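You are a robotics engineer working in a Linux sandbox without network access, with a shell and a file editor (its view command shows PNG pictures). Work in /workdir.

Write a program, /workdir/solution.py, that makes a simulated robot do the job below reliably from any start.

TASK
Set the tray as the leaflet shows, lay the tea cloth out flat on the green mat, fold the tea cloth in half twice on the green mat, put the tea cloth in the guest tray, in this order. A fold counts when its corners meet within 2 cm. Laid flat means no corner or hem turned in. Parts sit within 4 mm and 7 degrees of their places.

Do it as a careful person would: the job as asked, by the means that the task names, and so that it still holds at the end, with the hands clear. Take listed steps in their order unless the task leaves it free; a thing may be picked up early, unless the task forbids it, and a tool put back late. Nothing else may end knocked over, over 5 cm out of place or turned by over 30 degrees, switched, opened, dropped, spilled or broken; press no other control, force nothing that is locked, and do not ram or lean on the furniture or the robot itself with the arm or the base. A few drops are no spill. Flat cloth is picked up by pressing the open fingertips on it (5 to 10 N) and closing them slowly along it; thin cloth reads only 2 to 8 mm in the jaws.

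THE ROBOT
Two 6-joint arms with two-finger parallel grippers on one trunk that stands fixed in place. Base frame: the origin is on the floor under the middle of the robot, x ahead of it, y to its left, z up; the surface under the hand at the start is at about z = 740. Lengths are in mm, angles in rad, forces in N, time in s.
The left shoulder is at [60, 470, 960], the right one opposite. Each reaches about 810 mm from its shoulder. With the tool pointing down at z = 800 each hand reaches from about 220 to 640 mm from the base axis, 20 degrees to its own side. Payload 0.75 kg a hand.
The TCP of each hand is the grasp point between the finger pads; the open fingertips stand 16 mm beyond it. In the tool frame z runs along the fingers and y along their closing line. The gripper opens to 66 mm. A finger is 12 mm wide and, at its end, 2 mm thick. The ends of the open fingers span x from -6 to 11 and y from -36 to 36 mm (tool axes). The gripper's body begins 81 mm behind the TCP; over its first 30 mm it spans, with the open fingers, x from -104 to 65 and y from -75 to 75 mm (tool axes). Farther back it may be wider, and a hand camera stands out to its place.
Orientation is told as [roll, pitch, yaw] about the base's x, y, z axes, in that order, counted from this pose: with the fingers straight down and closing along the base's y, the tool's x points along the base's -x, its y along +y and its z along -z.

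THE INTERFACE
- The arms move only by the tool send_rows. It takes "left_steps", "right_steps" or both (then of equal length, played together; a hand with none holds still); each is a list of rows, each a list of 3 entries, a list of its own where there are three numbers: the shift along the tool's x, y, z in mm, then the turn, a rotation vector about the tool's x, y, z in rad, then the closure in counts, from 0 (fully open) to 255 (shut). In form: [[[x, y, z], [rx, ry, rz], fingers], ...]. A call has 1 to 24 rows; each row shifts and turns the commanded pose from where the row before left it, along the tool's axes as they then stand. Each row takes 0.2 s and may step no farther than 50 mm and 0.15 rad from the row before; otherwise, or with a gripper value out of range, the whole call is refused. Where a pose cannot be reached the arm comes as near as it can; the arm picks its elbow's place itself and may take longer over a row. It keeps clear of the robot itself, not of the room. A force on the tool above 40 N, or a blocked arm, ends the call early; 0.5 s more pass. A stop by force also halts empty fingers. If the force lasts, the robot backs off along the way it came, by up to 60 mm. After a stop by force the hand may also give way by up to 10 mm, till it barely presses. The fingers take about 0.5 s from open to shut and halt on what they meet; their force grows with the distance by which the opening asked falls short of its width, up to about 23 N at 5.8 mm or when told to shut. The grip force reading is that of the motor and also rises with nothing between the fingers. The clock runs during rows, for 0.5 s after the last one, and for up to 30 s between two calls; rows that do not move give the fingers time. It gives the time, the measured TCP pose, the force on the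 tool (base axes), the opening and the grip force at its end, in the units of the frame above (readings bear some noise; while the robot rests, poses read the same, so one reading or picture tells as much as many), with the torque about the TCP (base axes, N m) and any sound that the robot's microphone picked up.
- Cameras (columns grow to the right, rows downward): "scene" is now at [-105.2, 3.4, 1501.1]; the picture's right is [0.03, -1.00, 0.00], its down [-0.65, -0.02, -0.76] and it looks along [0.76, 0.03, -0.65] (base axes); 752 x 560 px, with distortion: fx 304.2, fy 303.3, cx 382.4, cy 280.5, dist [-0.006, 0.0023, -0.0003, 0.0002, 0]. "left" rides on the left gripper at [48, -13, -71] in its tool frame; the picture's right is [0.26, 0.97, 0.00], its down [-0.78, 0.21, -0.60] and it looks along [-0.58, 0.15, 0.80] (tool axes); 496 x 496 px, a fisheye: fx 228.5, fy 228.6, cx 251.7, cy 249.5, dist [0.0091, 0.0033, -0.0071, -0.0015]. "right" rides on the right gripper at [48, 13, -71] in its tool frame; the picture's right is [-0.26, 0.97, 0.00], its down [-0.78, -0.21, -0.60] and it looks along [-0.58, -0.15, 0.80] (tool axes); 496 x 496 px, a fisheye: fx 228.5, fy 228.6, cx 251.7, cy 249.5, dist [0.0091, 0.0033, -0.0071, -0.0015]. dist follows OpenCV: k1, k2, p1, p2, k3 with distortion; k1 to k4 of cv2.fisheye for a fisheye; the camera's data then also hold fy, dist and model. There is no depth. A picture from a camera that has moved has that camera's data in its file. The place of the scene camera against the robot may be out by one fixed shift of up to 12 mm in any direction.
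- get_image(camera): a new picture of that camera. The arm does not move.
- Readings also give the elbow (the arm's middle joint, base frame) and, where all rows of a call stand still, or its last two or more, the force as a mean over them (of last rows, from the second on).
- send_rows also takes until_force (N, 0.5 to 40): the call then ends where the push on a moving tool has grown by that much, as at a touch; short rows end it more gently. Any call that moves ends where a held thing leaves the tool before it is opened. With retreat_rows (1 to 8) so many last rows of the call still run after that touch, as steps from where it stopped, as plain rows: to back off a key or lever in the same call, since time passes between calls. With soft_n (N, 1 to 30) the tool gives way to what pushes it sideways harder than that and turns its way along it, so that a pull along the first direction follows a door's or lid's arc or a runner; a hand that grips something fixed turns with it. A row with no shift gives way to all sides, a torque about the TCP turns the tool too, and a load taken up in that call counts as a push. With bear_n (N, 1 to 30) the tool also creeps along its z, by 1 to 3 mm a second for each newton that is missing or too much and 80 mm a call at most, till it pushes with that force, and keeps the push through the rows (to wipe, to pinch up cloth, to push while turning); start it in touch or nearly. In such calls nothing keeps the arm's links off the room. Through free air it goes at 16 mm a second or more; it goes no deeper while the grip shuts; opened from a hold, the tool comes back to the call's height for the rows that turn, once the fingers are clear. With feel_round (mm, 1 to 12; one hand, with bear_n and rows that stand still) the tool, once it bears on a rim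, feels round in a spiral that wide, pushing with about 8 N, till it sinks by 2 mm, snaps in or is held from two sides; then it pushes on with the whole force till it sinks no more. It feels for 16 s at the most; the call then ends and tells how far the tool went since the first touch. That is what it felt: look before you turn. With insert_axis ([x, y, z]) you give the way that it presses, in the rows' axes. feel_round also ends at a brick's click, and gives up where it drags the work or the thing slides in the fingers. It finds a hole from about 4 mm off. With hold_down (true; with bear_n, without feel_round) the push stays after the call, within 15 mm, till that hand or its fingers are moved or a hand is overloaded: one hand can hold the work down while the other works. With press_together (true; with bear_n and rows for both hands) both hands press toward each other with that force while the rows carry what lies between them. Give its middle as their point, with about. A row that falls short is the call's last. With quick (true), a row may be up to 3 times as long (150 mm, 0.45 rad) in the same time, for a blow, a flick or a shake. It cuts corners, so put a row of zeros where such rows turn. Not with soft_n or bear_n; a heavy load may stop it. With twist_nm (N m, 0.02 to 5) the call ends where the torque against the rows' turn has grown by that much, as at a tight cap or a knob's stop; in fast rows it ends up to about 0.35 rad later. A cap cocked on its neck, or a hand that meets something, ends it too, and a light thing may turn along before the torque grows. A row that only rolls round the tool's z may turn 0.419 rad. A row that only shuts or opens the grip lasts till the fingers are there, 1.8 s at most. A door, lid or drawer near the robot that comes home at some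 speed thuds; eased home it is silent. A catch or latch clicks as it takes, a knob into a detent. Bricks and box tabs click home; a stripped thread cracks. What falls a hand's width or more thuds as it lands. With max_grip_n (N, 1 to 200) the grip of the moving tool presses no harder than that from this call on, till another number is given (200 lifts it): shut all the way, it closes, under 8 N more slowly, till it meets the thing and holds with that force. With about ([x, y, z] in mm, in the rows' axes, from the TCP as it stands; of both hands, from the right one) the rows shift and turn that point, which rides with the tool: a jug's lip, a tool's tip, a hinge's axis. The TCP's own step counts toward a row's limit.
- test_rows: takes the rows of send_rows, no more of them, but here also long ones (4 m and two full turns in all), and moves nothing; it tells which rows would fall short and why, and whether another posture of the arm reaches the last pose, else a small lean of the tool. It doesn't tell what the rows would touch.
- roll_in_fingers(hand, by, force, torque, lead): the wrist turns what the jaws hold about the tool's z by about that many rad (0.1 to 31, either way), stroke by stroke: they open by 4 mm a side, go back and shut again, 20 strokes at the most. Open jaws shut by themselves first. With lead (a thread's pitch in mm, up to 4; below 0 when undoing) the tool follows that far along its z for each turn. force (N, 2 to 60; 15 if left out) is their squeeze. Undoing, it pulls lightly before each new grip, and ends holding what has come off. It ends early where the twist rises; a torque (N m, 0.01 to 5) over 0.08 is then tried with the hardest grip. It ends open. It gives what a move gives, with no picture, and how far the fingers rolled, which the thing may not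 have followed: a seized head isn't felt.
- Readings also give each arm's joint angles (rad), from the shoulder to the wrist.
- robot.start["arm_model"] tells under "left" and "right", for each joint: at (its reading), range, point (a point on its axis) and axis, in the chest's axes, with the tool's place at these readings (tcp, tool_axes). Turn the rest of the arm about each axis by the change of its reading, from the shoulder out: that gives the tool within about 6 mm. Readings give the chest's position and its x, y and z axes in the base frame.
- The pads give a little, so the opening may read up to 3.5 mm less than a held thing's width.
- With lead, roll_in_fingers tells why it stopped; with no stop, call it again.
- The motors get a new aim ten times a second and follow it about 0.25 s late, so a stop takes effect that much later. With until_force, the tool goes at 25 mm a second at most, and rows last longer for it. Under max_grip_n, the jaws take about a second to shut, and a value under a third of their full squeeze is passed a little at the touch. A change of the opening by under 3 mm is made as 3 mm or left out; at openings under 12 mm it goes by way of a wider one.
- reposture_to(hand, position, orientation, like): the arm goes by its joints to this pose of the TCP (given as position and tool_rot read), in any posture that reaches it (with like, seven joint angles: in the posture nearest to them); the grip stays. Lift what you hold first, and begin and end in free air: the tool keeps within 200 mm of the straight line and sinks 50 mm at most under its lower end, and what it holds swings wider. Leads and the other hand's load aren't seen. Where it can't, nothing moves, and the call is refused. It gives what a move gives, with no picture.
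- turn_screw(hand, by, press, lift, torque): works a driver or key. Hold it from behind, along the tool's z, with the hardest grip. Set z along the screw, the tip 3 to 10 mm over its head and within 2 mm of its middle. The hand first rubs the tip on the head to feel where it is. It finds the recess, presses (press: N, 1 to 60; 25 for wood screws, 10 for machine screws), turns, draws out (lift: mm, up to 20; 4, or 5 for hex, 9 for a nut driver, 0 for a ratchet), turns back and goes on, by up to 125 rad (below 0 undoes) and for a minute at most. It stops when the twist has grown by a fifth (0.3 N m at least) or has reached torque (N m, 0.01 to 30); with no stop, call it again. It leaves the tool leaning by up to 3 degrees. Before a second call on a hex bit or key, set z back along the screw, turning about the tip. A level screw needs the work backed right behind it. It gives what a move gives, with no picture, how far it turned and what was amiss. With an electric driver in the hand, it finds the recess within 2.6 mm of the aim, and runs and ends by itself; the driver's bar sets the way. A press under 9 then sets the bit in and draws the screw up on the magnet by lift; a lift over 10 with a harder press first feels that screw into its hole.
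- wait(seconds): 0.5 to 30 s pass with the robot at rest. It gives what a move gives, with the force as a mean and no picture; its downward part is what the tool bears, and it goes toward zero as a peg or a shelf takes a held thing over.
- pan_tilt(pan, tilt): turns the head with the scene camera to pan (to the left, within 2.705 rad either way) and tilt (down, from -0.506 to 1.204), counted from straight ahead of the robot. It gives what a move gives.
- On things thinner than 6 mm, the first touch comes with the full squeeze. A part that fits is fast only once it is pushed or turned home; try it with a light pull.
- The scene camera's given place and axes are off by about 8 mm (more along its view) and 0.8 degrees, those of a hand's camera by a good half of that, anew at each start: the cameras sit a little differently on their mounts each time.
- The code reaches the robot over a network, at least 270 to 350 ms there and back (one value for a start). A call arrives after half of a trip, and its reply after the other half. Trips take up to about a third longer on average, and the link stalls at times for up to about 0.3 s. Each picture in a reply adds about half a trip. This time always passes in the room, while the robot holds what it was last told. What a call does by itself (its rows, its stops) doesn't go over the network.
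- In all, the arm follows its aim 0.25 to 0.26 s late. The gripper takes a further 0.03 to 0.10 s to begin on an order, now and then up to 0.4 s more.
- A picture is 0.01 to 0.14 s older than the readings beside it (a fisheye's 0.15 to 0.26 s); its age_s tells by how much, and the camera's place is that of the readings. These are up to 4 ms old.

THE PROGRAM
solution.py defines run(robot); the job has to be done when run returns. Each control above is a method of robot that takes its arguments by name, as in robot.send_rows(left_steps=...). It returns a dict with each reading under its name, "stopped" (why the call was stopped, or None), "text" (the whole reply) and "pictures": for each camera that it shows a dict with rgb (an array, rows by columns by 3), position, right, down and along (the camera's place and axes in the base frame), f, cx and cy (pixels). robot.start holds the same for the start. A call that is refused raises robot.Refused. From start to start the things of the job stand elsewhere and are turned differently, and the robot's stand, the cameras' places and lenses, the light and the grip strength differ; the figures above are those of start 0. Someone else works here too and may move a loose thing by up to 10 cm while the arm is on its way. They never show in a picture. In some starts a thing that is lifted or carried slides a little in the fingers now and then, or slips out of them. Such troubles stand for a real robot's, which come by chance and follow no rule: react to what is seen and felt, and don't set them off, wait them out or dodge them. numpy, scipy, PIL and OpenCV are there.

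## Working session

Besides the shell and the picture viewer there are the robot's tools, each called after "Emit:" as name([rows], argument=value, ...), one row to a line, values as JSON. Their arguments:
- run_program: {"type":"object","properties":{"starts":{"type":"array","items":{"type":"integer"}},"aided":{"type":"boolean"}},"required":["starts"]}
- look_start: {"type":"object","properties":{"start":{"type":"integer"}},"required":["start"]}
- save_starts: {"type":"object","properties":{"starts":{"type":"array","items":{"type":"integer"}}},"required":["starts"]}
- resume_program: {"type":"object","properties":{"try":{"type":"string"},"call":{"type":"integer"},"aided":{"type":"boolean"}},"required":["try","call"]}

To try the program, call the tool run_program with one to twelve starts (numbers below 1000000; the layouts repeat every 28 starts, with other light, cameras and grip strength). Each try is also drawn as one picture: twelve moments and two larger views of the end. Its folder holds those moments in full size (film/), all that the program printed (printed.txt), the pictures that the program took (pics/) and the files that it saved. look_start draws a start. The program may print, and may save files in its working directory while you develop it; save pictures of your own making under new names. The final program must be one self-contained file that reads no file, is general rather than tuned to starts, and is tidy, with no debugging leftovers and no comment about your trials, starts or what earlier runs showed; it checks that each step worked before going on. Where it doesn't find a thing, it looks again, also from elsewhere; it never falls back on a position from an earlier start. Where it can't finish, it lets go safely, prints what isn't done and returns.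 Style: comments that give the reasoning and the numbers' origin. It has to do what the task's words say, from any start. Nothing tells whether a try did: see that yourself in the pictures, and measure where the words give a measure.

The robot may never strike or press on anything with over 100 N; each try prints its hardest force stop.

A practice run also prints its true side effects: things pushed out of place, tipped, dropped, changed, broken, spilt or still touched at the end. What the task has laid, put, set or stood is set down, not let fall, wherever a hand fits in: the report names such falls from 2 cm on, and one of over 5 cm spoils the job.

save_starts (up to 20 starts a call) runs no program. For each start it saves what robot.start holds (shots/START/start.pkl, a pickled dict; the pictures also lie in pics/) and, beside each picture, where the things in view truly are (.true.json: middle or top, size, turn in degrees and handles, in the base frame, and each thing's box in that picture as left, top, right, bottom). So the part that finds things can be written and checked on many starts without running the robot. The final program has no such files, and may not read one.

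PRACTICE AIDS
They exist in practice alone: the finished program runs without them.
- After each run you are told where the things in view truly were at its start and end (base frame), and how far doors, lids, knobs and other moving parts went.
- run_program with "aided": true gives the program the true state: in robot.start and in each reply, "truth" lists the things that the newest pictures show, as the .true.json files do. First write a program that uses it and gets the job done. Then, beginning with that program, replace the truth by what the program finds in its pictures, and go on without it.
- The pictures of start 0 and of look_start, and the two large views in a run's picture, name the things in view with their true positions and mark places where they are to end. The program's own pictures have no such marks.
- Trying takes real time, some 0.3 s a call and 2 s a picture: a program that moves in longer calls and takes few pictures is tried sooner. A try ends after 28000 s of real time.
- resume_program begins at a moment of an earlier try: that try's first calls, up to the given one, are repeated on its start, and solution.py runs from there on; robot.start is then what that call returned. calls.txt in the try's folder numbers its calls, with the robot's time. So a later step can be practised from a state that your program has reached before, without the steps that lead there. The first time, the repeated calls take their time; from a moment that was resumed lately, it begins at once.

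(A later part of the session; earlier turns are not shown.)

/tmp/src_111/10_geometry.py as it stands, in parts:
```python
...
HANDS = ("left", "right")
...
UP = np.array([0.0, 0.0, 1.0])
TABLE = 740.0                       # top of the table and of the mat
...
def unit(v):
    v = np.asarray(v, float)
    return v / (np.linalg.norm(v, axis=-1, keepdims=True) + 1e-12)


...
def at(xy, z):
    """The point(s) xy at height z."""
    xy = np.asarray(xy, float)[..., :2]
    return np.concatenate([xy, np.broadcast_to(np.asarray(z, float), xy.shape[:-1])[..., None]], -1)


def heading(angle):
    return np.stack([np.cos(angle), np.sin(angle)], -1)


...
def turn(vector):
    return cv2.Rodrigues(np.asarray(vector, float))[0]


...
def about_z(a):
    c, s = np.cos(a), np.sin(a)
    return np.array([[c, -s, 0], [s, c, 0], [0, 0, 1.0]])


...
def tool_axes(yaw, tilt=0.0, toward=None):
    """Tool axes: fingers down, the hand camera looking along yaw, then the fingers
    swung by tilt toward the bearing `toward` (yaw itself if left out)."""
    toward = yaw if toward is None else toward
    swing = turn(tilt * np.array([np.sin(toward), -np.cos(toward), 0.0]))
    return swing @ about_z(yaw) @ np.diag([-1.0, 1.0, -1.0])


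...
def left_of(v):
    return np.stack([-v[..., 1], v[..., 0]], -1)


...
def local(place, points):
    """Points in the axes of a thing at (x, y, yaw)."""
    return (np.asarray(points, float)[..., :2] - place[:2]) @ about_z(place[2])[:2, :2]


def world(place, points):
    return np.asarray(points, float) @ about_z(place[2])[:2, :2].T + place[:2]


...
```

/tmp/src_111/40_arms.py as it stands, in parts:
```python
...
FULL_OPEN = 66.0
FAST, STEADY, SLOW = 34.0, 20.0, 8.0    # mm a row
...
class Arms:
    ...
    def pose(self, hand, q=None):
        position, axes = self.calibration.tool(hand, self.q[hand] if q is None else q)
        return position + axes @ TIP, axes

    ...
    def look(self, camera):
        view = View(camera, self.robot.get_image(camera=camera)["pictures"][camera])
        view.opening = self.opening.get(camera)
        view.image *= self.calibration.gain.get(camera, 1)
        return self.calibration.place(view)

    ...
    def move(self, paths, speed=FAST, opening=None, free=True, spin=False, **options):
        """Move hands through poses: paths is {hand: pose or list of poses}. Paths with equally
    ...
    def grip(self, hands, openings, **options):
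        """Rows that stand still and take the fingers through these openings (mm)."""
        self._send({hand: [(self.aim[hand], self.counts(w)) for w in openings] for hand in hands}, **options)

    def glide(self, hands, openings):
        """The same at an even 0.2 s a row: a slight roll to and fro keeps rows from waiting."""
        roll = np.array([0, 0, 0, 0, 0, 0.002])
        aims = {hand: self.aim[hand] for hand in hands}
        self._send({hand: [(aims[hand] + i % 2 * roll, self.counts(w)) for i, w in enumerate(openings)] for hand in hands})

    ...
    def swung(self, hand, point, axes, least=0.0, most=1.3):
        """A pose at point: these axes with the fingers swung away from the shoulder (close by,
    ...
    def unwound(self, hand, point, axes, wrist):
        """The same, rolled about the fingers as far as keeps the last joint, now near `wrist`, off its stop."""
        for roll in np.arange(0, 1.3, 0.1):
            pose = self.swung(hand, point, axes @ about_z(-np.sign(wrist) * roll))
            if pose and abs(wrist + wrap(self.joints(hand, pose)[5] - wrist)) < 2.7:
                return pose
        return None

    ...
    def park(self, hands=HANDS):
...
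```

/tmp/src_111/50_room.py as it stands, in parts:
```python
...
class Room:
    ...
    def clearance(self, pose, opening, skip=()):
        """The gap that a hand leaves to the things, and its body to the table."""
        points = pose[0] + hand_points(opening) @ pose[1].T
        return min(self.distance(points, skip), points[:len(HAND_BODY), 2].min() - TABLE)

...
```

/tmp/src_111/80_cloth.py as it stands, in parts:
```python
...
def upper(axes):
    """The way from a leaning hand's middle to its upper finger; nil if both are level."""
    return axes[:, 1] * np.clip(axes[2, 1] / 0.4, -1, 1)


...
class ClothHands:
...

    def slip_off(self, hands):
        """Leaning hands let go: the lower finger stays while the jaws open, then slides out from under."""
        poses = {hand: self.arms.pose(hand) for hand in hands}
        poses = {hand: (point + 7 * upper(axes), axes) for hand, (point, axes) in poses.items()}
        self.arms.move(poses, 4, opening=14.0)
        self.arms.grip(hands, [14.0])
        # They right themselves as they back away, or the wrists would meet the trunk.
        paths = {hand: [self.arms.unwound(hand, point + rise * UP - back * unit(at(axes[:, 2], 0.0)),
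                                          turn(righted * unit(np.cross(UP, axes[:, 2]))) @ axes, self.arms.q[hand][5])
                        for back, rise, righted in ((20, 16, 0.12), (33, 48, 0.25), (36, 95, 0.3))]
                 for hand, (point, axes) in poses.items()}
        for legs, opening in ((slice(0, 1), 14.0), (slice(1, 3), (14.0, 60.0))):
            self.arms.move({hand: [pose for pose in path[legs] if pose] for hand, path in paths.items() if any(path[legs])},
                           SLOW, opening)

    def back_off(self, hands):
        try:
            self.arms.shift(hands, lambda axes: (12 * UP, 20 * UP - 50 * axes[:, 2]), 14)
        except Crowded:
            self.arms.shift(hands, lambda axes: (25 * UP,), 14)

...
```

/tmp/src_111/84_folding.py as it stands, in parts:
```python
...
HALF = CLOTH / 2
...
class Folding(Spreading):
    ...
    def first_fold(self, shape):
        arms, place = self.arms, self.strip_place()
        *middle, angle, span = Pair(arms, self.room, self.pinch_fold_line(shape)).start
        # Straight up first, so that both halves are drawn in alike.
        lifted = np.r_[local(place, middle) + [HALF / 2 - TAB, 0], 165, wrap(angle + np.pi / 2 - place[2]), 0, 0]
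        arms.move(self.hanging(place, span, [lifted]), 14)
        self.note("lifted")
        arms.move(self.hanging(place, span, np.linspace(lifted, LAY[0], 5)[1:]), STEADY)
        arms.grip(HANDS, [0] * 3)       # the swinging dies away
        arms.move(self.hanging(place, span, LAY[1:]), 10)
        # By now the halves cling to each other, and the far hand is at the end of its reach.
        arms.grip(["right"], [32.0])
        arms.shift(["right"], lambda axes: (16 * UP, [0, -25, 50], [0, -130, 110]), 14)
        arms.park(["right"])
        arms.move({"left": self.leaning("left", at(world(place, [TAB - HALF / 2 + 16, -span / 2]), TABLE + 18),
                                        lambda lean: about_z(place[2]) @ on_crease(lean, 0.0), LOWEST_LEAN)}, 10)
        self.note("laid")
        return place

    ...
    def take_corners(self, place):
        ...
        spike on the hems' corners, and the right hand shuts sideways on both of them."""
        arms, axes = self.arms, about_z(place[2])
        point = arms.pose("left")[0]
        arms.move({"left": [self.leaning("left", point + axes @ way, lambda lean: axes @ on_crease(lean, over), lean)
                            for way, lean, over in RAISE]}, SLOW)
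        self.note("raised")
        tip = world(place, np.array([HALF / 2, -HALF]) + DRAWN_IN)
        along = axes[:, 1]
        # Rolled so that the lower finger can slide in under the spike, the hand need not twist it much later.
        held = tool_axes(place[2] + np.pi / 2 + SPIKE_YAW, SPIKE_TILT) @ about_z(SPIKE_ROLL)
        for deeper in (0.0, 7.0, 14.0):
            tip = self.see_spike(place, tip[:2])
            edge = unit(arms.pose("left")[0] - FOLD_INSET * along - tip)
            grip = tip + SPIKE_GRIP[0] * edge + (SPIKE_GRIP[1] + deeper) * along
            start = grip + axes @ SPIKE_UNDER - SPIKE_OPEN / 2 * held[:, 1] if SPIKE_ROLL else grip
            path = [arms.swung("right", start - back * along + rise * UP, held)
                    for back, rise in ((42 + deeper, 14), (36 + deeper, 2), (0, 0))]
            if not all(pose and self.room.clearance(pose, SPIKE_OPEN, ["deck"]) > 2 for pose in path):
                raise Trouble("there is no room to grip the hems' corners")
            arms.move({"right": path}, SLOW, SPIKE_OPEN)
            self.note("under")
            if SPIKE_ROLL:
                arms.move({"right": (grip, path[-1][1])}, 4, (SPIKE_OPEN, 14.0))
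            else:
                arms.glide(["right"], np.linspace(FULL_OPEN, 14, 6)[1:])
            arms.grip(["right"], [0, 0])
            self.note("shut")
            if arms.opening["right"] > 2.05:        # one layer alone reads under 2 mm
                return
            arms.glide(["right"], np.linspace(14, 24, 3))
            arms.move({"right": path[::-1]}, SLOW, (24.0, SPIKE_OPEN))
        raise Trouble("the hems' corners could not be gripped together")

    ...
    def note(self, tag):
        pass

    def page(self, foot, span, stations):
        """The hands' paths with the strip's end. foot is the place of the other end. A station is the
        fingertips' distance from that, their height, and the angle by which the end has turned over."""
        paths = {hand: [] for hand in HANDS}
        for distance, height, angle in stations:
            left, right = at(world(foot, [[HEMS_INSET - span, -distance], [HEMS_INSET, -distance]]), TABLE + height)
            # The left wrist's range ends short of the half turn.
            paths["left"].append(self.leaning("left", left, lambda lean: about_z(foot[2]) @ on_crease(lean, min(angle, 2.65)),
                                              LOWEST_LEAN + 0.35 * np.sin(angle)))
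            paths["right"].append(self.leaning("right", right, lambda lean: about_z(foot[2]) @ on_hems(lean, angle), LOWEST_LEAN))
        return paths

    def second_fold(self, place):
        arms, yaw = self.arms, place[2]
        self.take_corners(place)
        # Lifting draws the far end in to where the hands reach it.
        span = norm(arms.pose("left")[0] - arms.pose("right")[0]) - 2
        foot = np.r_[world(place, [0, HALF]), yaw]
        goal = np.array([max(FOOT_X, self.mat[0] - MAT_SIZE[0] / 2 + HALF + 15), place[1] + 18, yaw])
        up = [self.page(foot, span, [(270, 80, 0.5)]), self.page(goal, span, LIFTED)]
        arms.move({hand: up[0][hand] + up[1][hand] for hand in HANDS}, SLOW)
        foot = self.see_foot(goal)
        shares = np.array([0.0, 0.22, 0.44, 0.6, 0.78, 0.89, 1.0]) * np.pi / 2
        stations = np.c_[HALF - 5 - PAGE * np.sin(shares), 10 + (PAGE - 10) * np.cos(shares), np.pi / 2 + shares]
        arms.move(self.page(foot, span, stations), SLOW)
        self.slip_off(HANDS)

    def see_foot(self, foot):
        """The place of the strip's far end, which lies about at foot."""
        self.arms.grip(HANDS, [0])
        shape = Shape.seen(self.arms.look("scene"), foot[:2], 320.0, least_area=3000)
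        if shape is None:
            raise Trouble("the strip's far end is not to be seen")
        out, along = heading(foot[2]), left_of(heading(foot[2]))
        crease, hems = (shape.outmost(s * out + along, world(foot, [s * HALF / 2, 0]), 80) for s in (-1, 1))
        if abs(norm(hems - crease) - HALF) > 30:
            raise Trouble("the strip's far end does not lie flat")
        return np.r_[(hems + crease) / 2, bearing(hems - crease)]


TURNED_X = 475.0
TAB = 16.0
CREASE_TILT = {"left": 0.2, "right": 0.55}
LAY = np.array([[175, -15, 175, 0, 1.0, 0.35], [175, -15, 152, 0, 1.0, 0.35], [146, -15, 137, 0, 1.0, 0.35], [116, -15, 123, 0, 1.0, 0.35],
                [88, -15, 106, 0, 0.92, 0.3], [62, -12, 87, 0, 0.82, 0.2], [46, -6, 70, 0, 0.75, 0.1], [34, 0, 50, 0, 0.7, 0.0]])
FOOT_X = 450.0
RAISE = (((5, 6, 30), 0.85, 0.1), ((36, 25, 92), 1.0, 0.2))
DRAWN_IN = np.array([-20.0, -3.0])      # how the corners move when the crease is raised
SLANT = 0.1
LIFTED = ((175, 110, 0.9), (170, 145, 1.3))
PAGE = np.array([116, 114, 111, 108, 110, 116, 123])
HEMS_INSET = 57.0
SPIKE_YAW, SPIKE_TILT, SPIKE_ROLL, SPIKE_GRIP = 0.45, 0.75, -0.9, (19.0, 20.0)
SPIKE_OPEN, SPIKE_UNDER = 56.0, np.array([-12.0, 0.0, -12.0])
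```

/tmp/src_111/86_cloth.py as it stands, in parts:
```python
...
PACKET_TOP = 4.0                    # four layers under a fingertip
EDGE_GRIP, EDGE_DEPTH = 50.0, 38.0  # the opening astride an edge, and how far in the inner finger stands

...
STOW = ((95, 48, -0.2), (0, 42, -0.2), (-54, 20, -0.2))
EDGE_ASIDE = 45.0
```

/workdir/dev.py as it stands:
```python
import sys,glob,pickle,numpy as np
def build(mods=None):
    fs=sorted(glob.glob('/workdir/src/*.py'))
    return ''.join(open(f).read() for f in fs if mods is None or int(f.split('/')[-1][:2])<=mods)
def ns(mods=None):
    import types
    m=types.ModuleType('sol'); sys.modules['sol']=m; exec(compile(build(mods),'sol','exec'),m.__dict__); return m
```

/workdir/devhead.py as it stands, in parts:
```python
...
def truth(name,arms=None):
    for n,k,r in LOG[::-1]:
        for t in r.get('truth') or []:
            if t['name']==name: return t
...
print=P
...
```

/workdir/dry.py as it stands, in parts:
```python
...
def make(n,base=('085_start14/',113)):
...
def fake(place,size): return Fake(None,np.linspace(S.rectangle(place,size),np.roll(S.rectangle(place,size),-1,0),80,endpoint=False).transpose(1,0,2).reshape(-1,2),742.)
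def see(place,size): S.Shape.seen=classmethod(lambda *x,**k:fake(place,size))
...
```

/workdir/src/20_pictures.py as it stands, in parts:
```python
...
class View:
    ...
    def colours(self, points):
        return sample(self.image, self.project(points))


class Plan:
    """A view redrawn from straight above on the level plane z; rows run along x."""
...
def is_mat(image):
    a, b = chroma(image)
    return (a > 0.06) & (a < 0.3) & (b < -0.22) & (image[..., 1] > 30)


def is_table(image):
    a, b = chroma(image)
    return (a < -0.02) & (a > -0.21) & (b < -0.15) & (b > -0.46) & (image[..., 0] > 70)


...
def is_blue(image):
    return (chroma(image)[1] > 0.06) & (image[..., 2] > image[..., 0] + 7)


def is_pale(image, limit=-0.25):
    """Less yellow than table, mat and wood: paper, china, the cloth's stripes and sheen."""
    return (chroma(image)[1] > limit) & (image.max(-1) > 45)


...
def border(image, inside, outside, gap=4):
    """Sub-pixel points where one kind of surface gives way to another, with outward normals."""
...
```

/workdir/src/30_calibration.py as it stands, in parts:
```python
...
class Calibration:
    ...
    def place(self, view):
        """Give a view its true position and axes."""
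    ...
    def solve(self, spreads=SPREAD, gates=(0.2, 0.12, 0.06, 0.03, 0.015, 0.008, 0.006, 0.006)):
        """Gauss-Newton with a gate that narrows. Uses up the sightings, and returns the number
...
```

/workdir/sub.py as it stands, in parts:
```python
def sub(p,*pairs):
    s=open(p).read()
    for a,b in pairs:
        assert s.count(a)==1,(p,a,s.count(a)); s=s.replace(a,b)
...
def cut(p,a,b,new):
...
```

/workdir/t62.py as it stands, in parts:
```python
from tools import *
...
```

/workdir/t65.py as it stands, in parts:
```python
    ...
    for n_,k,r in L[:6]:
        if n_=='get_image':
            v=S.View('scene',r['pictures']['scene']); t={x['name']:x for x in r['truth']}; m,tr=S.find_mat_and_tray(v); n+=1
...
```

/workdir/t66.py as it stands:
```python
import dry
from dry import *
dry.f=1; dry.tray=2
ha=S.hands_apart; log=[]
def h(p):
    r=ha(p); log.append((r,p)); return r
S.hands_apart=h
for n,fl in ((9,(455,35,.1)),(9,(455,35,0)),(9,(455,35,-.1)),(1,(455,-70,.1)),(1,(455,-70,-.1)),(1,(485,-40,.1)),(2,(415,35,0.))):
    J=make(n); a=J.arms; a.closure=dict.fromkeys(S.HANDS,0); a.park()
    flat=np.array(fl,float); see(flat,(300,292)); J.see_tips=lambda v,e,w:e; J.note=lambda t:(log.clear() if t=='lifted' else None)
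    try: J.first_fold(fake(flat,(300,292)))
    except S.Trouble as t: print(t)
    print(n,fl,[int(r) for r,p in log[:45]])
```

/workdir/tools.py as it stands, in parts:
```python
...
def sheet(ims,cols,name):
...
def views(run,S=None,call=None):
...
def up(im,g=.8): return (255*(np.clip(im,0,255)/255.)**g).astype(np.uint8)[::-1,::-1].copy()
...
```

```bash
cd /workdir; sed -i "s/if n_=='get_image':/if n_=='get_image' and k['camera']=='scene':/" t65.py; python3 t65.py; python3 t66.py; python3 t62.py; python3 t54.py 111
```

```text
37 [ 5.   1.7 13.3 -6.5] [11.  11.7 12.5 12.8] [29.3 33.  44.  42.6] [182.6 161.8 113.3]
0 1 | 1 1 | 1 1 | 1 1 | 1 1 | 1 1 | 1 1 | 1 1 | 1 1 | 1 1 | 1 1 | 1 1 | 1 1 | 1 1 | 1 1 | 0 1 | 1 1 | 1 1 | 1 1 | 1 1 | 1 1 | 1 1 | 0 1 | 1 1 | 1 1 | 1 1 | 1 1 | 0 1 | {'left': np.float64(-4.203475025064876), 'right': np.float64(0.3720497697389078)}
the hands would touch each other
9 (455, 35, 0.1) [18, 14, 11, 7, 5, 3, 1, -1, -6, 0, 4, 7, 10, 14, 17, 19, 16, 12, 9, 6, 5, 5, 6, 8, 10, 12, 14, 15]
{'left': np.float64(-3.8319479227195785), 'right': np.float64(-4.22382232547362)}
the hands would touch each other
9 (455, 35, 0) [16, 13, 9, 6, 4, 2, 0, -1, -5, -2, 2, 5, 8, 11, 15, 18, 19, 15, 11, 8, 6, 5, 5, 6, 8, 10, 12, 14, 15]
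{'left': np.float64(-3.8269841958950224), 'right': np.float64(-9.18460019586351)}
the hands would touch each other
9 (455, 35, -0.1) [16, 12, 9, 6, 3, 1, 0, 0, -4, -4, 0, 5, 6, 10, 13, 17, 19, 19, 15, 11, 8, 6, 6, 6, 7, 8, 10, 12, 14, 15]
{'left': np.float64(-6.724978825860177), 'right': np.float64(-5.812985302698181)}
the hands would touch each other
1 (455, -70, 0.1) [17, 12, 9, 5, 3, 0, 0, -3, -5, -1, 1, 5, 8, 12, 14, 16, 14, 11, 9, 7, 6, 6, 7, 8, 10, 13, 14, 15]
{'left': np.float64(-5.334743917079436), 'right': np.float64(-6.745386807677278)}
1 (455, -70, -0.1) [20, 17, 14, 12, 10, 9, 8, 8, 2, 3, 6, 7, 9, 10, 12, 14, 16, 16, 13, 10, 8, 7, 6, 6, 7, 8, 10, 13, 14, 15, 8, 12, 16, 17, 17, 17, 17, 17, 17, 16, 16, 15, 15, 14, 15]
{'left': np.float64(-4.936972247713783), 'right': np.float64(-4.229182255931036)}
the hands would touch each other
1 (485, -40, 0.1) [17, 13, 9, 5, 3, 1, 0, -3, -5, 0, 2, 6, 9, 12, 15, 17, 14, 10, 8, 6, 5, 6, 6, 8, 10, 13, 14, 15]
{'left': np.float64(-5.128187301181114), 'right': np.float64(-5.411900647339607)}
the hands would touch each other
2 (415, 35, 0.0) [16, 12, 8, 4, 2, 0, -1, -3, -6, -2, 1, 4, 7, 10, 13, 15, 17, 15, 12, 9, 7, 7, 7, 7, 9, 11, 13, 15, 16]
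85 190 [[462.0, -198.0, 745.0], [461.0, -194.0, 742.0], [276.0, -164.0, 911.0], [280.0, -148.0, 902.0]]
88 149 [[447.0, -197.0, 748.0], [444.0, -191.0, 743.0], [217.0, -39.0, 781.0], [278.0, -140.0, 883.0]]
92 203 [[467.0, -185.0, 745.0], [469.0, -180.0, 744.0], [274.0, -165.0, 900.0], [282.0, -156.0, 900.0]]
98 153 [[461.0, -190.0, 742.0], [460.0, -185.0, 741.0], [272.0, -166.0, 899.0], [281.0, -156.0, 894.0]]
100 281 [[454.0, -180.0, 741.0], [446.0, -180.0, 741.0], [279.0, -146.0, 890.0], [277.0, -127.0, 889.0]]
97 155 [[486.0, -161.0, 747.0], [482.0, -156.0, 741.0], [280.0, -156.0, 885.0], [281.0, -150.0, 892.0]]
86 190 [[281.0, -114.0, 891.0], [281.0, -99.0, 898.0], [473.0, -109.0, 745.0], [478.0, -100.0, 741.0]]
111_start85
  laid      169 far top-bot [ 2 -3  3] near top-bot [13 13 11] [2.2, 32.2] 
  shut      183 far top-bot [ 1 -3  3] near top-bot [10 15  5] [2.2, 2.5] ('tip->', array([-12, -14,  12]), array([-22, -29,   7]))
111_start86
  laid      169 far top-bot [-3 -9  4] near top-bot [4 3 9] [2.4, 32.5] 
  shut      183 far top-bot [ -4 -10   4] near top-bot [-2 12 12] [2.4, 2.4] ('tip->', array([-5, -5,  9]), array([ -3, -17,  -3]))
  foot      191 far top-bot [-5 -9  4] near top-bot [ 0 15  7] [489.2 -30.8  -1.7] 
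  down      195 rel bottom [-7 -7] [-6 11] [-11  -2] z [ 1  9 23 13] [2.4, 2.4] ('tipR', array([-12,  18,  13]))
  S_second  203 rel bottom [-6 -8] [14 10] [-4 -5] z [1 5 2 7] box 155 159 
  S_slide_  213 rel bottom [ 8 -4] [-13  13] [ 5 -2] z [1 5 1 7] box 153 160 
  tab       227 rel bottom [ 8 -4] [-14  11] [ 3 -3] z [1 5 3 7] [60.5, 3.5] 
  stowed    230 rel bottom [ 9 -2] [-15   5] [ 5 -6] z [ 7 11 10 13] [60.5, 3.5] 
  S_into_t  234 rel bottom [ 8 -3] [-15   4] [ 6 -8] z [ 7 11  9 13] box 154 160 
  S_into_t  236 rel bottom [ 8 -3] [-15   4] [ 6 -8] z [ 7 11  9 13] box 154 160 
111_start88
  laid      128 far top-bot [ 6 -4  3] near top-bot [7 7 1] [2.3, 31.7] 
  shut      142 far top-bot [ 5 -4  5] near top-bot [43  7  4] [2.3, 2.1] ('tip->', array([ 3,  0, -2]), array([-40,  -7,  -6]))
111_start89
111_start90
  laid      147 far top-bot [ 0 -2  2] near top-bot [ 5 12  1] [2.4, 32.3] 
  shut      161 far top-bot [-1 -2  2] near top-bot [17  0  7] [2.4, 0.0] ('tip->', array([  7,  15, -13]), array([-10,  15, -20]))
  shut      178 far top-bot [ 0 -1  2] near top-bot [-12 -14   8] [2.4, 0.0] ('tip->', array([  4,  17, -12]), array([ 16,  31, -20]))
111_start92
  laid      182 far top-bot [-1 -6  1] near top-bot [4 7 4] [2.2, 32.2] 
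  shut      195 far top-bot [-1 -5  1] near top-bot [ 8 -6  6] [2.2, 2.5] ('tip->', array([-22, -10,  -3]), array([-30,  -4,  -9]))
111_start93
111_start96
111_start97
  laid      134 far top-bot [ 4 -4  6] near top-bot [5 3 6] [2.2, 31.6] 
  shut      148 far top-bot [ 4 -4  6] near top-bot [-4  3  9] [2.2, 2.2] ('tip->', array([ -4, -13,   0]), array([  0, -16,  -9]))
  foot      156 far top-bot [ 4 -5  6] near top-bot [1 6 7] [485.7 -84.   -1.5] 
  down      160 rel bottom [ 4 -3] [-14  -1] [-17  -7] z [ 1 10 16  9] [2.2, 2.8] ('tipR', array([-18,  12,  12]))
  S_second  168 rel bottom [ 5 -4] [-2  5] [-14  -6] z [1 7 8 6] box 156 161 
  S_slide_  176 rel bottom [3 5] [-6 -3] [  5 -15] z [1 7 8 5] box 169 156 
  tab       187 rel bottom [3 5] [-6 -3] [  7 -21] z [1 7 8 4] [60.2, 2.8] 
  stowed    190 rel bottom [2 5] [-5 -4] [ 12 -24] z [ 7 14 14  8] [60.2, 2.8] 
  S_into_t  194 rel bottom [2 5] [-6 -4] [ 12 -22] z [ 7 14 14  7] box 161 168 
  S_into_t  196 rel bottom [2 5] [-6 -4] [ 12 -22] z [ 7 14 14  7] box 161 167 
111_start98
  laid      132 far top-bot [ 3 -5  0] near top-bot [5 9 3] [2.0, 32.2] 
  shut      145 far top-bot [ 2 -5  0] near top-bot [12 -6  5] [2.3, 2.5] ('tip->', array([-19,  -8,  -6]), array([-31,  -2, -11]))
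111_start100
  laid      260 far top-bot [7 2 1] near top-bot [6 4 9] [2.4, 32.4] 
  shut      274 far top-bot [7 2 1] near top-bot [ 1 17  5] [2.4, 3.8] ('tip->', array([-2, -2,  2]), array([ -3, -19,  -3]))
111_start101
```

View /workdir/v/a.png

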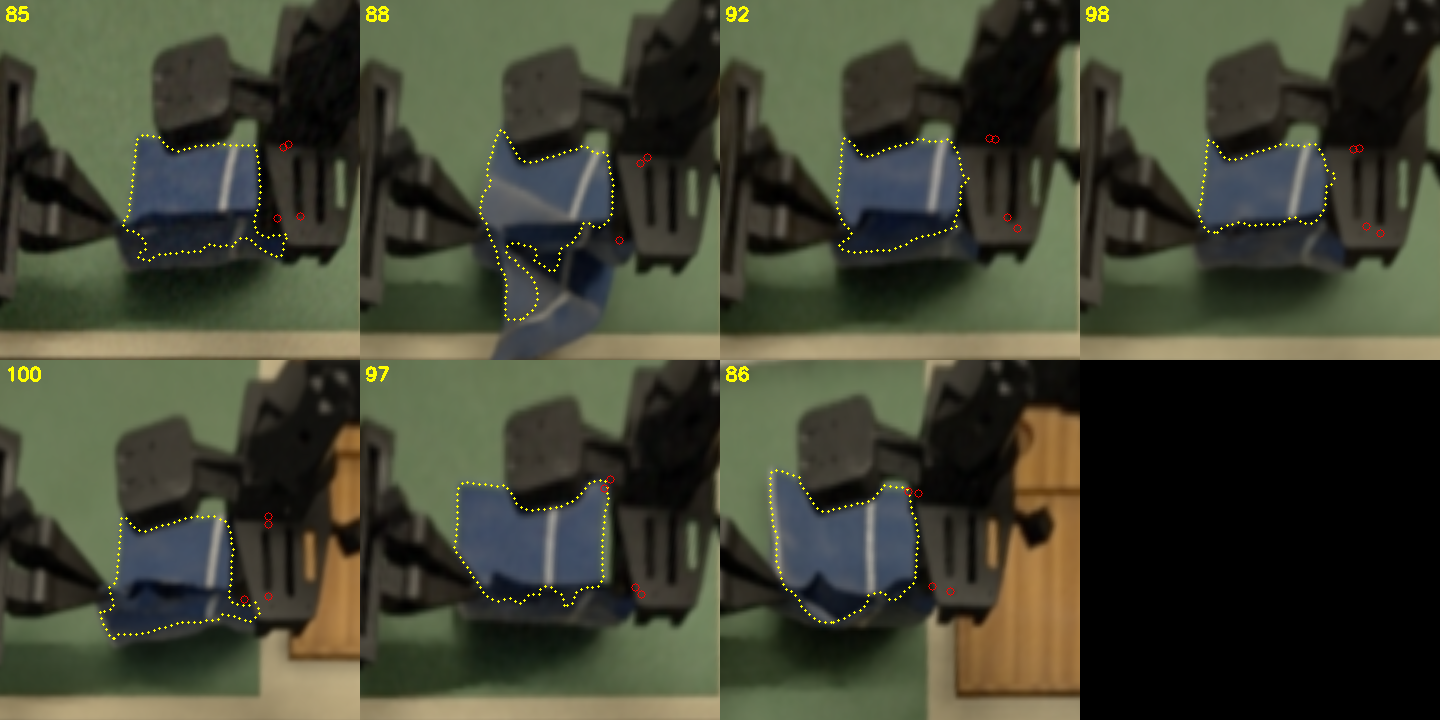

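```bash
cd /workdir; cat > /tmp/ed1.py <<'EOF'
from sub import *
p='src/84_folding.py'
cut(p,'    def see_foot(self, foot):',None,'''    def see_foot(self, foot):
        """The place of the strip's far end, which lies about at foot. The grippers hide its
        corners, so the place is fitted to what shows of its two sides and its end."""
        self.arms.grip(HANDS, [0])
        plan = Plan(self.arms.look("scene"), foot[:2], 340.0, TABLE + 4, 1.5)
        pixels, normals = border(plan.image, is_blue, lambda colours: is_mat(colours) | is_table(colours))
        points, normals = plan.origin + plan.scale * pixels[:, ::-1], normals[:, ::-1]
        fit, spread = foot.copy(), np.array([30, 30, 0.1])
        for gate in (80, 40, 15, 6, 4, 4):
            outward = heading(fit[2] + np.array([0, 0.5, 1]) * np.pi)
            edge = (normals @ outward.T).argmax(1)
            misses = ((points - fit[:2]) * outward[edge]).sum(1) - np.array([HALF / 2, 0, HALF / 2])[edge]
            # Beyond 60 mm from its end the strip leaves the mat.
            weights = ((normals * outward[edge]).sum(1) > 0.85) * (local(fit, points)[:, 1] > -max(gate, 60)) * (abs(misses) < gate) / 9
            levers = np.c_[outward[edge], (left_of(points - fit[:2]) * outward[edge]).sum(1)] * spread
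            fit += spread * np.linalg.solve(levers.T * weights @ levers + np.eye(3), levers.T * weights @ misses - (fit - foot) / spread)
        return fit


TURNED_X = 475.0
TAB = 16.0
CREASE_TILT = {"left": 0.2, "right": 0.55}
LAY = np.array([[175, -15, 175, 0, 1.0, 0.35], [175, -15, 152, 0, 1.0, 0.35], [146, -15, 137, 0, 1.0, 0.35], [116, -15, 123, 0, 1.0, 0.35],
                [88, -15, 106, 0, 0.92, 0.3], [62, -12, 87, 0, 0.82, 0.2], [46, -6, 70, 0, 0.75, 0.1], [34, 0, 50, 0, 0.7, 0.0]])
SWING = np.array([1, 1, 1, 1, 1, 1.])
FOOT_X = 450.0
RAISE = (((5, 6, 30), 0.85, 0.1), ((36, 25, 92), 1.0, 0.2))
DRAWN_IN = np.array([-20.0, -3.0])      # how the corners move when the crease is raised
SLANT = 0.05
LIFTED = ((175, 110, 0.9), (170, 145, 1.3))
PAGE = np.array([118, 116, 113, 111, 112, 116, 121])
SLACK = (18.0, 10.0)
HEMS_INSET = 57.0
SPIKE_YAW, SPIKE_TILT, SPIKE_GRIP = 0.25, 0.7, (19.0, 20.0)
SIDEWAYS = True
''')
sub(p,
('''        # Rolled so that the lower finger can slide in under the spike, the hand need not twist it much later.
        held = tool_axes(place[2] + np.pi / 2 + SPIKE_YAW, SPIKE_TILT) @ about_z(SPIKE_ROLL)
''','''        held = tool_axes(place[2] + np.pi / 2 + SPIKE_YAW, SPIKE_TILT)
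'''),
('''            start = grip + axes @ SPIKE_UNDER - SPIKE_OPEN / 2 * held[:, 1] if SPIKE_ROLL else grip
            path = [arms.swung("right", start - back''','''            path = [arms.swung("right", grip - back'''),
('self.room.clearance(pose, SPIKE_OPEN, ["deck"]) > 2','self.room.clearance(pose, FULL_OPEN, ["deck", "tray"]) > 2'),
('arms.move({"right": path}, SLOW, SPIKE_OPEN)','arms.move({"right": path}, SLOW, FULL_OPEN)'),
('''            if SPIKE_ROLL:
                arms.move({"right": (grip, path[-1][1])}, 4, (SPIKE_OPEN, 14.0))
            else:
                arms.glide(["right"], np.linspace(FULL_OPEN, 14, 6)[1:])
''','''            arms.glide(["right"], np.linspace(FULL_OPEN, 14, 6)[1:])
'''),
('SLOW, (24.0, SPIKE_OPEN))','SLOW, (24.0, FULL_OPEN))'),
('''    def page(self, foot, span, stations):
        """The hands' paths with the strip's end. foot is the place of the other end. A station is the
        fingertips' distance from that, their height, and the angle by which the end has turned over."""
''','''    def page(self, foot, span, stations, slack):
        """The hands' paths with the strip's end. foot is the place of the other end. A station is the
        fingertips' distance from that, their height, and the angle by which the end has turned over.
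        The crease's side hangs slacker than the hems'; the left hand goes so much farther out."""
'''),
('''            # The left wrist's range ends''','''            left += slack * at(-np.cos(angle) * left_of(heading(foot[2])), np.sin(angle))
            # The left wrist's range ends'''),
('[(270, 80, 0.5)]), self.page(goal, span, LIFTED)]','[(270, 80, 0.5)], 0.0), self.page(goal, span, LIFTED, SLACK[0])]'),
('''        arms.move(self.page(foot, span, stations), SLOW)
        self.slip_off(HANDS)
''','''        arms.move(self.page(foot, span, stations, SLACK[1]), SLOW)
        self.note("down")
        self.slip_off("left")
        self.note("half")
        self.slip_off("right", heading(foot[2]) if SIDEWAYS else None)
'''),
('np.linspace(lifted, LAY[0], 5)[1:]','lifted + (np.arange(1, 7)[:, None] / 6) ** SWING * (LAY[0] - lifted)'),
)
cut('src/80_cloth.py','    def slip_off(self, hands):','    def back_off(self, hands):','''    def slip_off(self, hand, aside=None):
        """A leaning hand lets go: the lower finger stays while the jaws open, then slides out from
        under. It goes that way aside if there is room, which leaves the layers as they lie; else back."""
        arms = self.arms
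        point, axes = arms.pose(hand)
        point = point + 7 * upper(axes)
        arms.move({hand: (point, axes)}, 4, opening=14.0)
        arms.grip([hand], [14.0])

        def leaving(way, legs):     # the hand rights itself meanwhile, or its wrist would meet the trunk
            return [arms.unwound(hand, point + at(out * way, rise), turn(righted * unit(np.cross(UP, axes[:, 2]))) @ axes, arms.q[hand][5])
                    for out, rise, righted in legs]

        path = aside is not None and leaving(aside, ((22, 4, 0.0), (45, 25, 0.12), (55, 80, 0.3)))
        if not path or not all(pose and self.room.clearance(pose, 14.0) > 0 for pose in path):
            path = leaving(-unit(axes[:2, 2]), ((20, 16, 0.12), (33, 48, 0.25), (36, 95, 0.3)))
        for legs, opening in ((path[:1], 14.0), (path[1:], (14.0, 60.0))):
            if any(legs):
                arms.move({hand: [pose for pose in legs if pose]}, SLOW, opening)

''')
sub('src/86_cloth.py',('EDGE_GRIP, EDGE_DEPTH = 50.0, 38.0','EDGE_GRIP, EDGE_DEPTH = 40.0, 26.0'),('EDGE_ASIDE = 45.0','EDGE_ASIDE = 50.0'))
EOF
PYTHONPATH=. python3 /tmp/ed1.py
cat > t67.py <<'EOF'
from tools import *
np.set_printoptions(precision=2,suppress=True)
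ims=[]
for s,i in ((85,190),(88,149),(92,203),(98,153),(100,281),(97,155),(86,190)):
    V,c,S=views(f'111_start{s}/'); i=max(k for k in V if k<=i and V[k].name=='scene'); v=V[i]
    t=v.truth; C=np.array(t['tea cloth']['own_corners']); C[:,:2]=S.world(c.value['mat'],C[:,:2]-next(w.truth['green mat']['top'][:2] for w in V.values() if 'green mat' in w.truth))
    F=C[np.argsort(-C[:,0])[:2]].mean(0)
    J=S.Folding.__new__(S.Folding); J.arms=type('A',(),dict(grip=lambda *a:0,look=lambda *a:v))()
    p=S.Plan(v,(430,-90),360,744,1.0); im=up(p.image,.8); n=im.shape[0]-1
    for d in ((0,0),(-35,25),(20,-30),(-40,-20),(10,50)):
        f=J.see_foot(np.r_[F[:2]+[0,75]+d,-np.pi/2]); print(s,d,f,S.world(f,[75,0])-F[:2])
    q=S.world(f,[[-75,-60],[-75,0],[75,0],[75,-60]]); cv2.polylines(im,[np.int32(n-(q-p.origin))[:,::-1].copy()],False,(255,255,0))
    ims.append(im)
sheet(ims,4,'a')
EOF
python3 t67.py
cat > t68.py <<'EOF'
import dry,sys
from dry import *
dry.f=1; dry.tray=2
ha=S.hands_apart; log=[]
def h(p):
    r=ha(p); log.append((r,p)); return r
S.hands_apart=h
import builtins; S.print=lambda *a:0
for sw in eval(sys.argv[1]):
  S.SWING=np.array(sw,float); o=[]
  for n,fl in ((9,(455,35,.1)),(9,(455,35,-.1)),(1,(455,-70,.1)),(1,(485,-40,.1)),(2,(415,35,0.))):
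    J=make(n); a=J.arms; a.closure=dict.fromkeys(S.HANDS,0); a.park()
    flat=np.array(fl,float); see(flat,(300,292)); J.see_tips=lambda v,e,w:e; J.note=lambda t:(log.clear() if t=='lifted' else None); e=''
    try: J.first_fold(fake(flat,(300,292)))
    except S.Trouble as t: e=str(t)[:22]
    o.append((int(min([r for r,p in log[:20]]+[99])),e))
  print(sw,o,flush=True)
EOF
for v in "[(1,1,1,1,1,1),(1,1,1,1,.6,.6)]" "[(1,1,1,1.5,1,1),(1,1,1,.6,1,1)]" "[(1,1,1,1,.6,1),(1,1,1,1,1,.5)]" "[(1,1,1,1,1.5,1.5),(1.6,1.6,1,1,1,1)]" "[(.6,.6,1,1,1,1),(1,1,1,1,1,2)]"; do python3 t68.py "$v" & done; wait; nproc
```

```text
85 (0, 0) [ 464.15 -122.77   -1.66] [-3.85 -1.22]
85 (-35, 25) [ 464.03 -122.72   -1.66] [-3.94 -1.18]
85 (20, -30) [ 464.29 -122.68   -1.65] [-3.43 -1.16]
85 (-40, -20) [ 464.12 -122.68   -1.65] [-3.69 -1.15]
85 (10, 50) [ 464.05 -122.66   -1.65] [-3.82 -1.12]
88 (0, 0) [ 445.95 -119.     -1.66] [-6.59  0.67]
88 (-35, 25) [ 406.62 -107.62   -1.88] [-62.41  15.42]
88 (20, -30) [ 468.59 -121.22   -1.67] [15.58 -1.5 ]
88 (-40, -20) [ 408.25 -115.55   -1.67] [-44.92   4.19]
88 (10, 50) [ 451.59 -119.67   -1.66] [-0.74 -0.01]
92 (0, 0) [ 465.15 -110.77   -1.66] [-10.28  -2.45]
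92 (-35, 25) [ 430.93 -107.48   -1.67] [-44.98   0.89]
92 (20, -30) [ 489.9  -111.5    -1.63] [17.26 -3.39]
92 (-40, -20) [ 430.54 -107.45   -1.67] [-45.63   0.93]
92 (10, 50) [ 474.6  -110.68   -1.64] [ 0.81 -2.5 ]
98 (0, 0) [ 460.19 -114.53   -1.68] [-8.14 -1.47]
98 (-35, 25) [ 460.94 -114.89   -1.68] [-7.79 -1.78]
98 (20, -30) [ 461.16 -114.8    -1.68] [-7.45 -1.71]
98 (-40, -20) [ 460.71 -114.71   -1.68] [-7.82 -1.62]
98 (10, 50) [ 461.63 -114.72   -1.68] [-6.72 -1.65]
100 (0, 0) [ 448.43 -108.96   -1.66] [-7.53 -4.13]
100 (-35, 25) [ 449.05 -108.8    -1.65] [-6.37 -4.01]
100 (20, -30) [ 448.86 -108.73   -1.65] [-6.62 -3.94]
100 (-40, -20) [ 449.6  -109.14   -1.66] [-6.46 -4.3 ]
100 (10, 50) [ 449.02 -108.18   -1.64] [-5.53 -3.45]
97 (0, 0) [480.33 -84.64  -1.59] [-5.14 -1.39]
97 (-35, 25) [478.98 -84.98  -1.62] [-8.21 -1.66]
97 (20, -30) [480.88 -84.29  -1.58] [-3.87 -1.05]
97 (-40, -20) [476.66 -85.61  -1.66] [-13.64  -2.1 ]
97 (10, 50) [475.72 -85.25  -1.68] [-16.02  -1.59]
86 (0, 0) [487.92 -29.68  -1.58] [11.98 -0.08]
86 (-35, 25) [490.47  -5.44  -1.59] [13.74 24.17]
86 (20, -30) [492.73 -59.6   -1.57] [ 17.26 -30.  ]
86 (-40, -20) [488.02 -51.79  -1.61] [  9.42 -22.13]
86 (10, 50) [485.47  20.4   -1.57] [10. 50.]
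(1, 1, 1, 1, 1, 1) [(-4, 'the hands would touch '), (-4, 'the hands would touch '), (-5, 'the hands would touch '), (-5, 'the hands would touch '), (-6, 'the hands would touch ')]
(1, 1, 1, 1, 1.5, 1.5) [(-5, 'the hands would touch '), (-6, 'the hands would touch '), (-4, 'the hands would touch '), (-4, 'the hands would touch '), (-6, 'the hands would touch ')]
(0.6, 0.6, 1, 1, 1, 1) [(-5, 'the hands would touch '), (-4, 'the hands would touch '), (6, ''), (5, ''), (-6, 'the hands would touch ')]
(1, 1, 1, 1, 0.6, 1) [(-3, ''), (-4, 'the hands would touch '), (-1, ''), (-1, ''), (-4, 'the hands would touch ')]
(1, 1, 1, 1.5, 1, 1) [(-4, 'the hands would touch '), (-4, 'the hands would touch '), (5, ''), (5, ''), (-5, 'the hands would touch ')]
(1, 1, 1, 1, 1, 2) [(-5, 'the hands would touch '), (-5, 'the hands would touch '), (-4, 'the hands would touch '), (-5, 'the hands would touch '), (-6, 'the hands would touch ')]
(1.6, 1.6, 1, 1, 1, 1) [(-2, ''), (-3, ''), (-5, 'the hands would touch '), (-5, 'the hands would touch '), (-4, 'the hands would touch ')]
(1, 1, 1, 0.6, 1, 1) [(-5, 'the hands would touch '), (-5, 'the hands would touch '), (-4, 'the hands would touch '), (-5, 'the hands would touch '), (-6, 'the hands would touch ')]
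(1, 1, 1, 1, 0.6, 0.6) [(-1, ''), (-3, ''), (-1, ''), (0, ''), (-4, 'the hands would touch ')]
(1, 1, 1, 1, 1, 0.5) [(-2, ''), (-3, ''), (-3, ''), (-5, 'the hands would touch '), (-4, 'the hands would touch ')]
2
```

View /workdir/v/a.png

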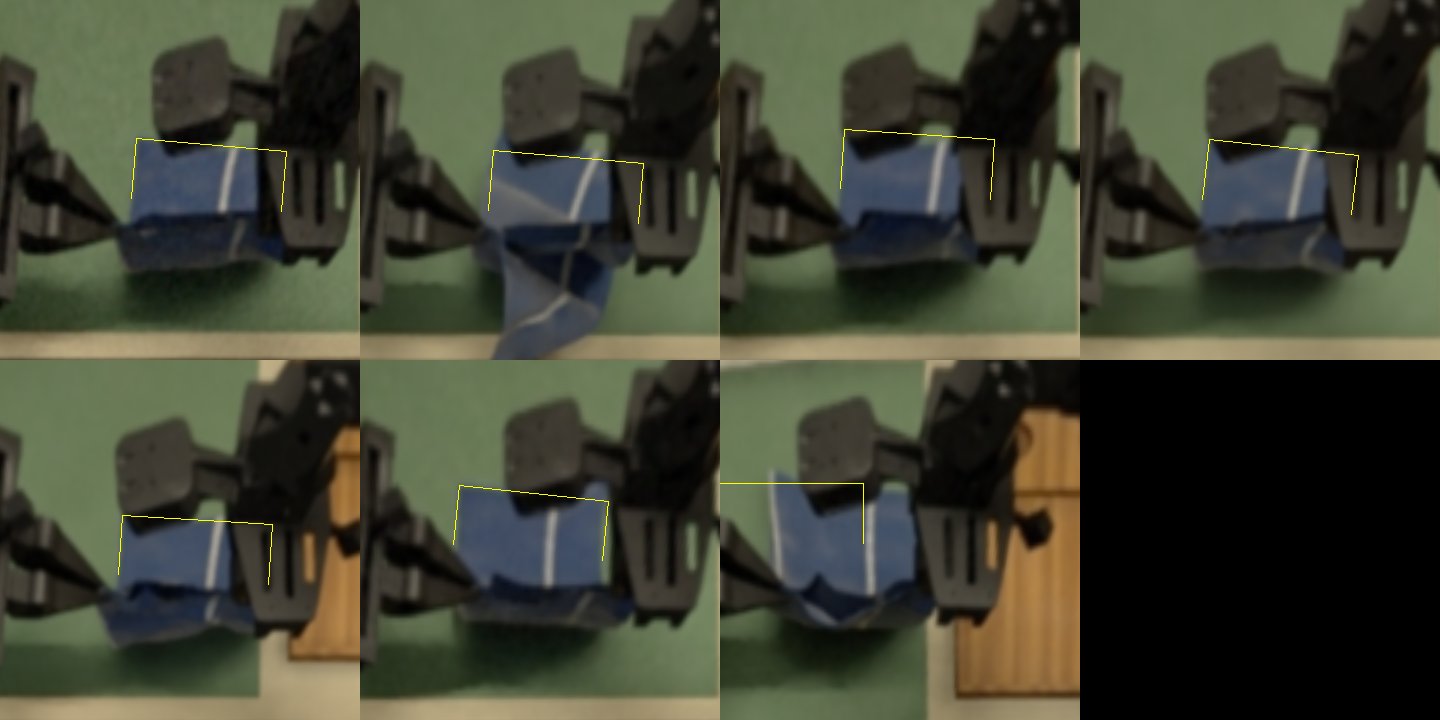

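```bash
cd /workdir; cat > /tmp/ed2.py <<'EOF'
from sub import *
sub('src/84_folding.py',
('''        pixels, normals = border(plan.image, is_blue, lambda colours: is_mat(colours) | is_table(colours))
''','''        pixels, normals = border(plan.image, lambda colours: is_blue(colours) | is_pale(colours, -0.17) & (colours[..., 0] > 100),
                                 lambda colours: (is_mat(colours) | is_table(colours)) & ~is_pale(colours, -0.25), 3)
'''))
EOF
PYTHONPATH=. python3 /tmp/ed2.py; python3 t67.py | awk 'NR%5==1||NR%5==2||NR%5==3' &
python3 t68.py "[(1,1,1,1.5,.6,.6),(1,1,1,1.2,.35,.35),(1,1,1,2,.5,.5),(1,1,1,1.5,.3,.6)]"; wait
```

```text
(1, 1, 1, 1.5, 0.6, 0.6) [(-3, ''), (-3, ''), (6, ''), (8, ''), (-3, '')]
85 (0, 0) [ 463.49 -122.17   -1.63] [-2.87 -0.74]
85 (-35, 25) [ 424.64 -119.33   -1.65] [-43.22   2.21]
85 (20, -30) [ 463.9  -122.38   -1.64] [-2.69 -0.95]
88 (0, 0) [ 456.96 -119.35   -1.57] [11.29  0.04]
88 (-35, 25) [454.96 -93.28  -1.55] [10.93 26.13]
88 (20, -30) [ 457.49 -149.38   -1.57] [ 11.61 -30.  ]
92 (0, 0) [ 468.8  -107.99   -1.57] [0.41 0.  ]
92 (-35, 25) [467.   -82.35  -1.55] [ 0.02 25.65]
92 (20, -30) [ 467.36 -138.02   -1.57] [ -0.91 -30.03]
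98 (0, 0) [ 463.12 -112.37   -1.57] [2.84 0.27]
98 (-35, 25) [ 462.4  -112.7    -1.56] [ 2.92 -0.06]
98 (20, -30) [ 463.35 -112.87   -1.58] [ 2.21 -0.22]
100 (0, 0) [ 451.55 -105.89   -1.58] [ 1.18 -1.32]
100 (-35, 25) [ 451.33 -106.43   -1.59] [ 0.56 -1.86]
100 (20, -30) [ 452.  -106.7   -1.6] [ 0.02 -2.1 ]
97 (0, 0) [483.79 -83.23  -1.57] [0. 0.]
97 (-35, 25) [448.7  -83.46  -1.57] [-35.36  -0.22]
97 (20, -30) [ 503.79 -113.23   -1.57] [ 20. -30.]
86 (0, 0) [475.74 -35.63  -1.53] [ 3.54 -5.96]
86 (-35, 25) [441.41 -37.61  -1.54] [-31.93  -7.98]
86 (20, -30) [494.65 -35.25  -1.54] [21.7  -5.61]
(1, 1, 1, 1.2, 0.35, 0.35) [(0, ''), (1, ''), (4, ''), (5, ''), (-2, '')]
(1, 1, 1, 2, 0.5, 0.5) [(-2, ''), (3, ''), (10, ''), (10, ''), (-3, '')]
(1, 1, 1, 1.5, 0.3, 0.6) [(0, ''), (5, ''), (7, ''), (9, ''), (-3, '')]
```

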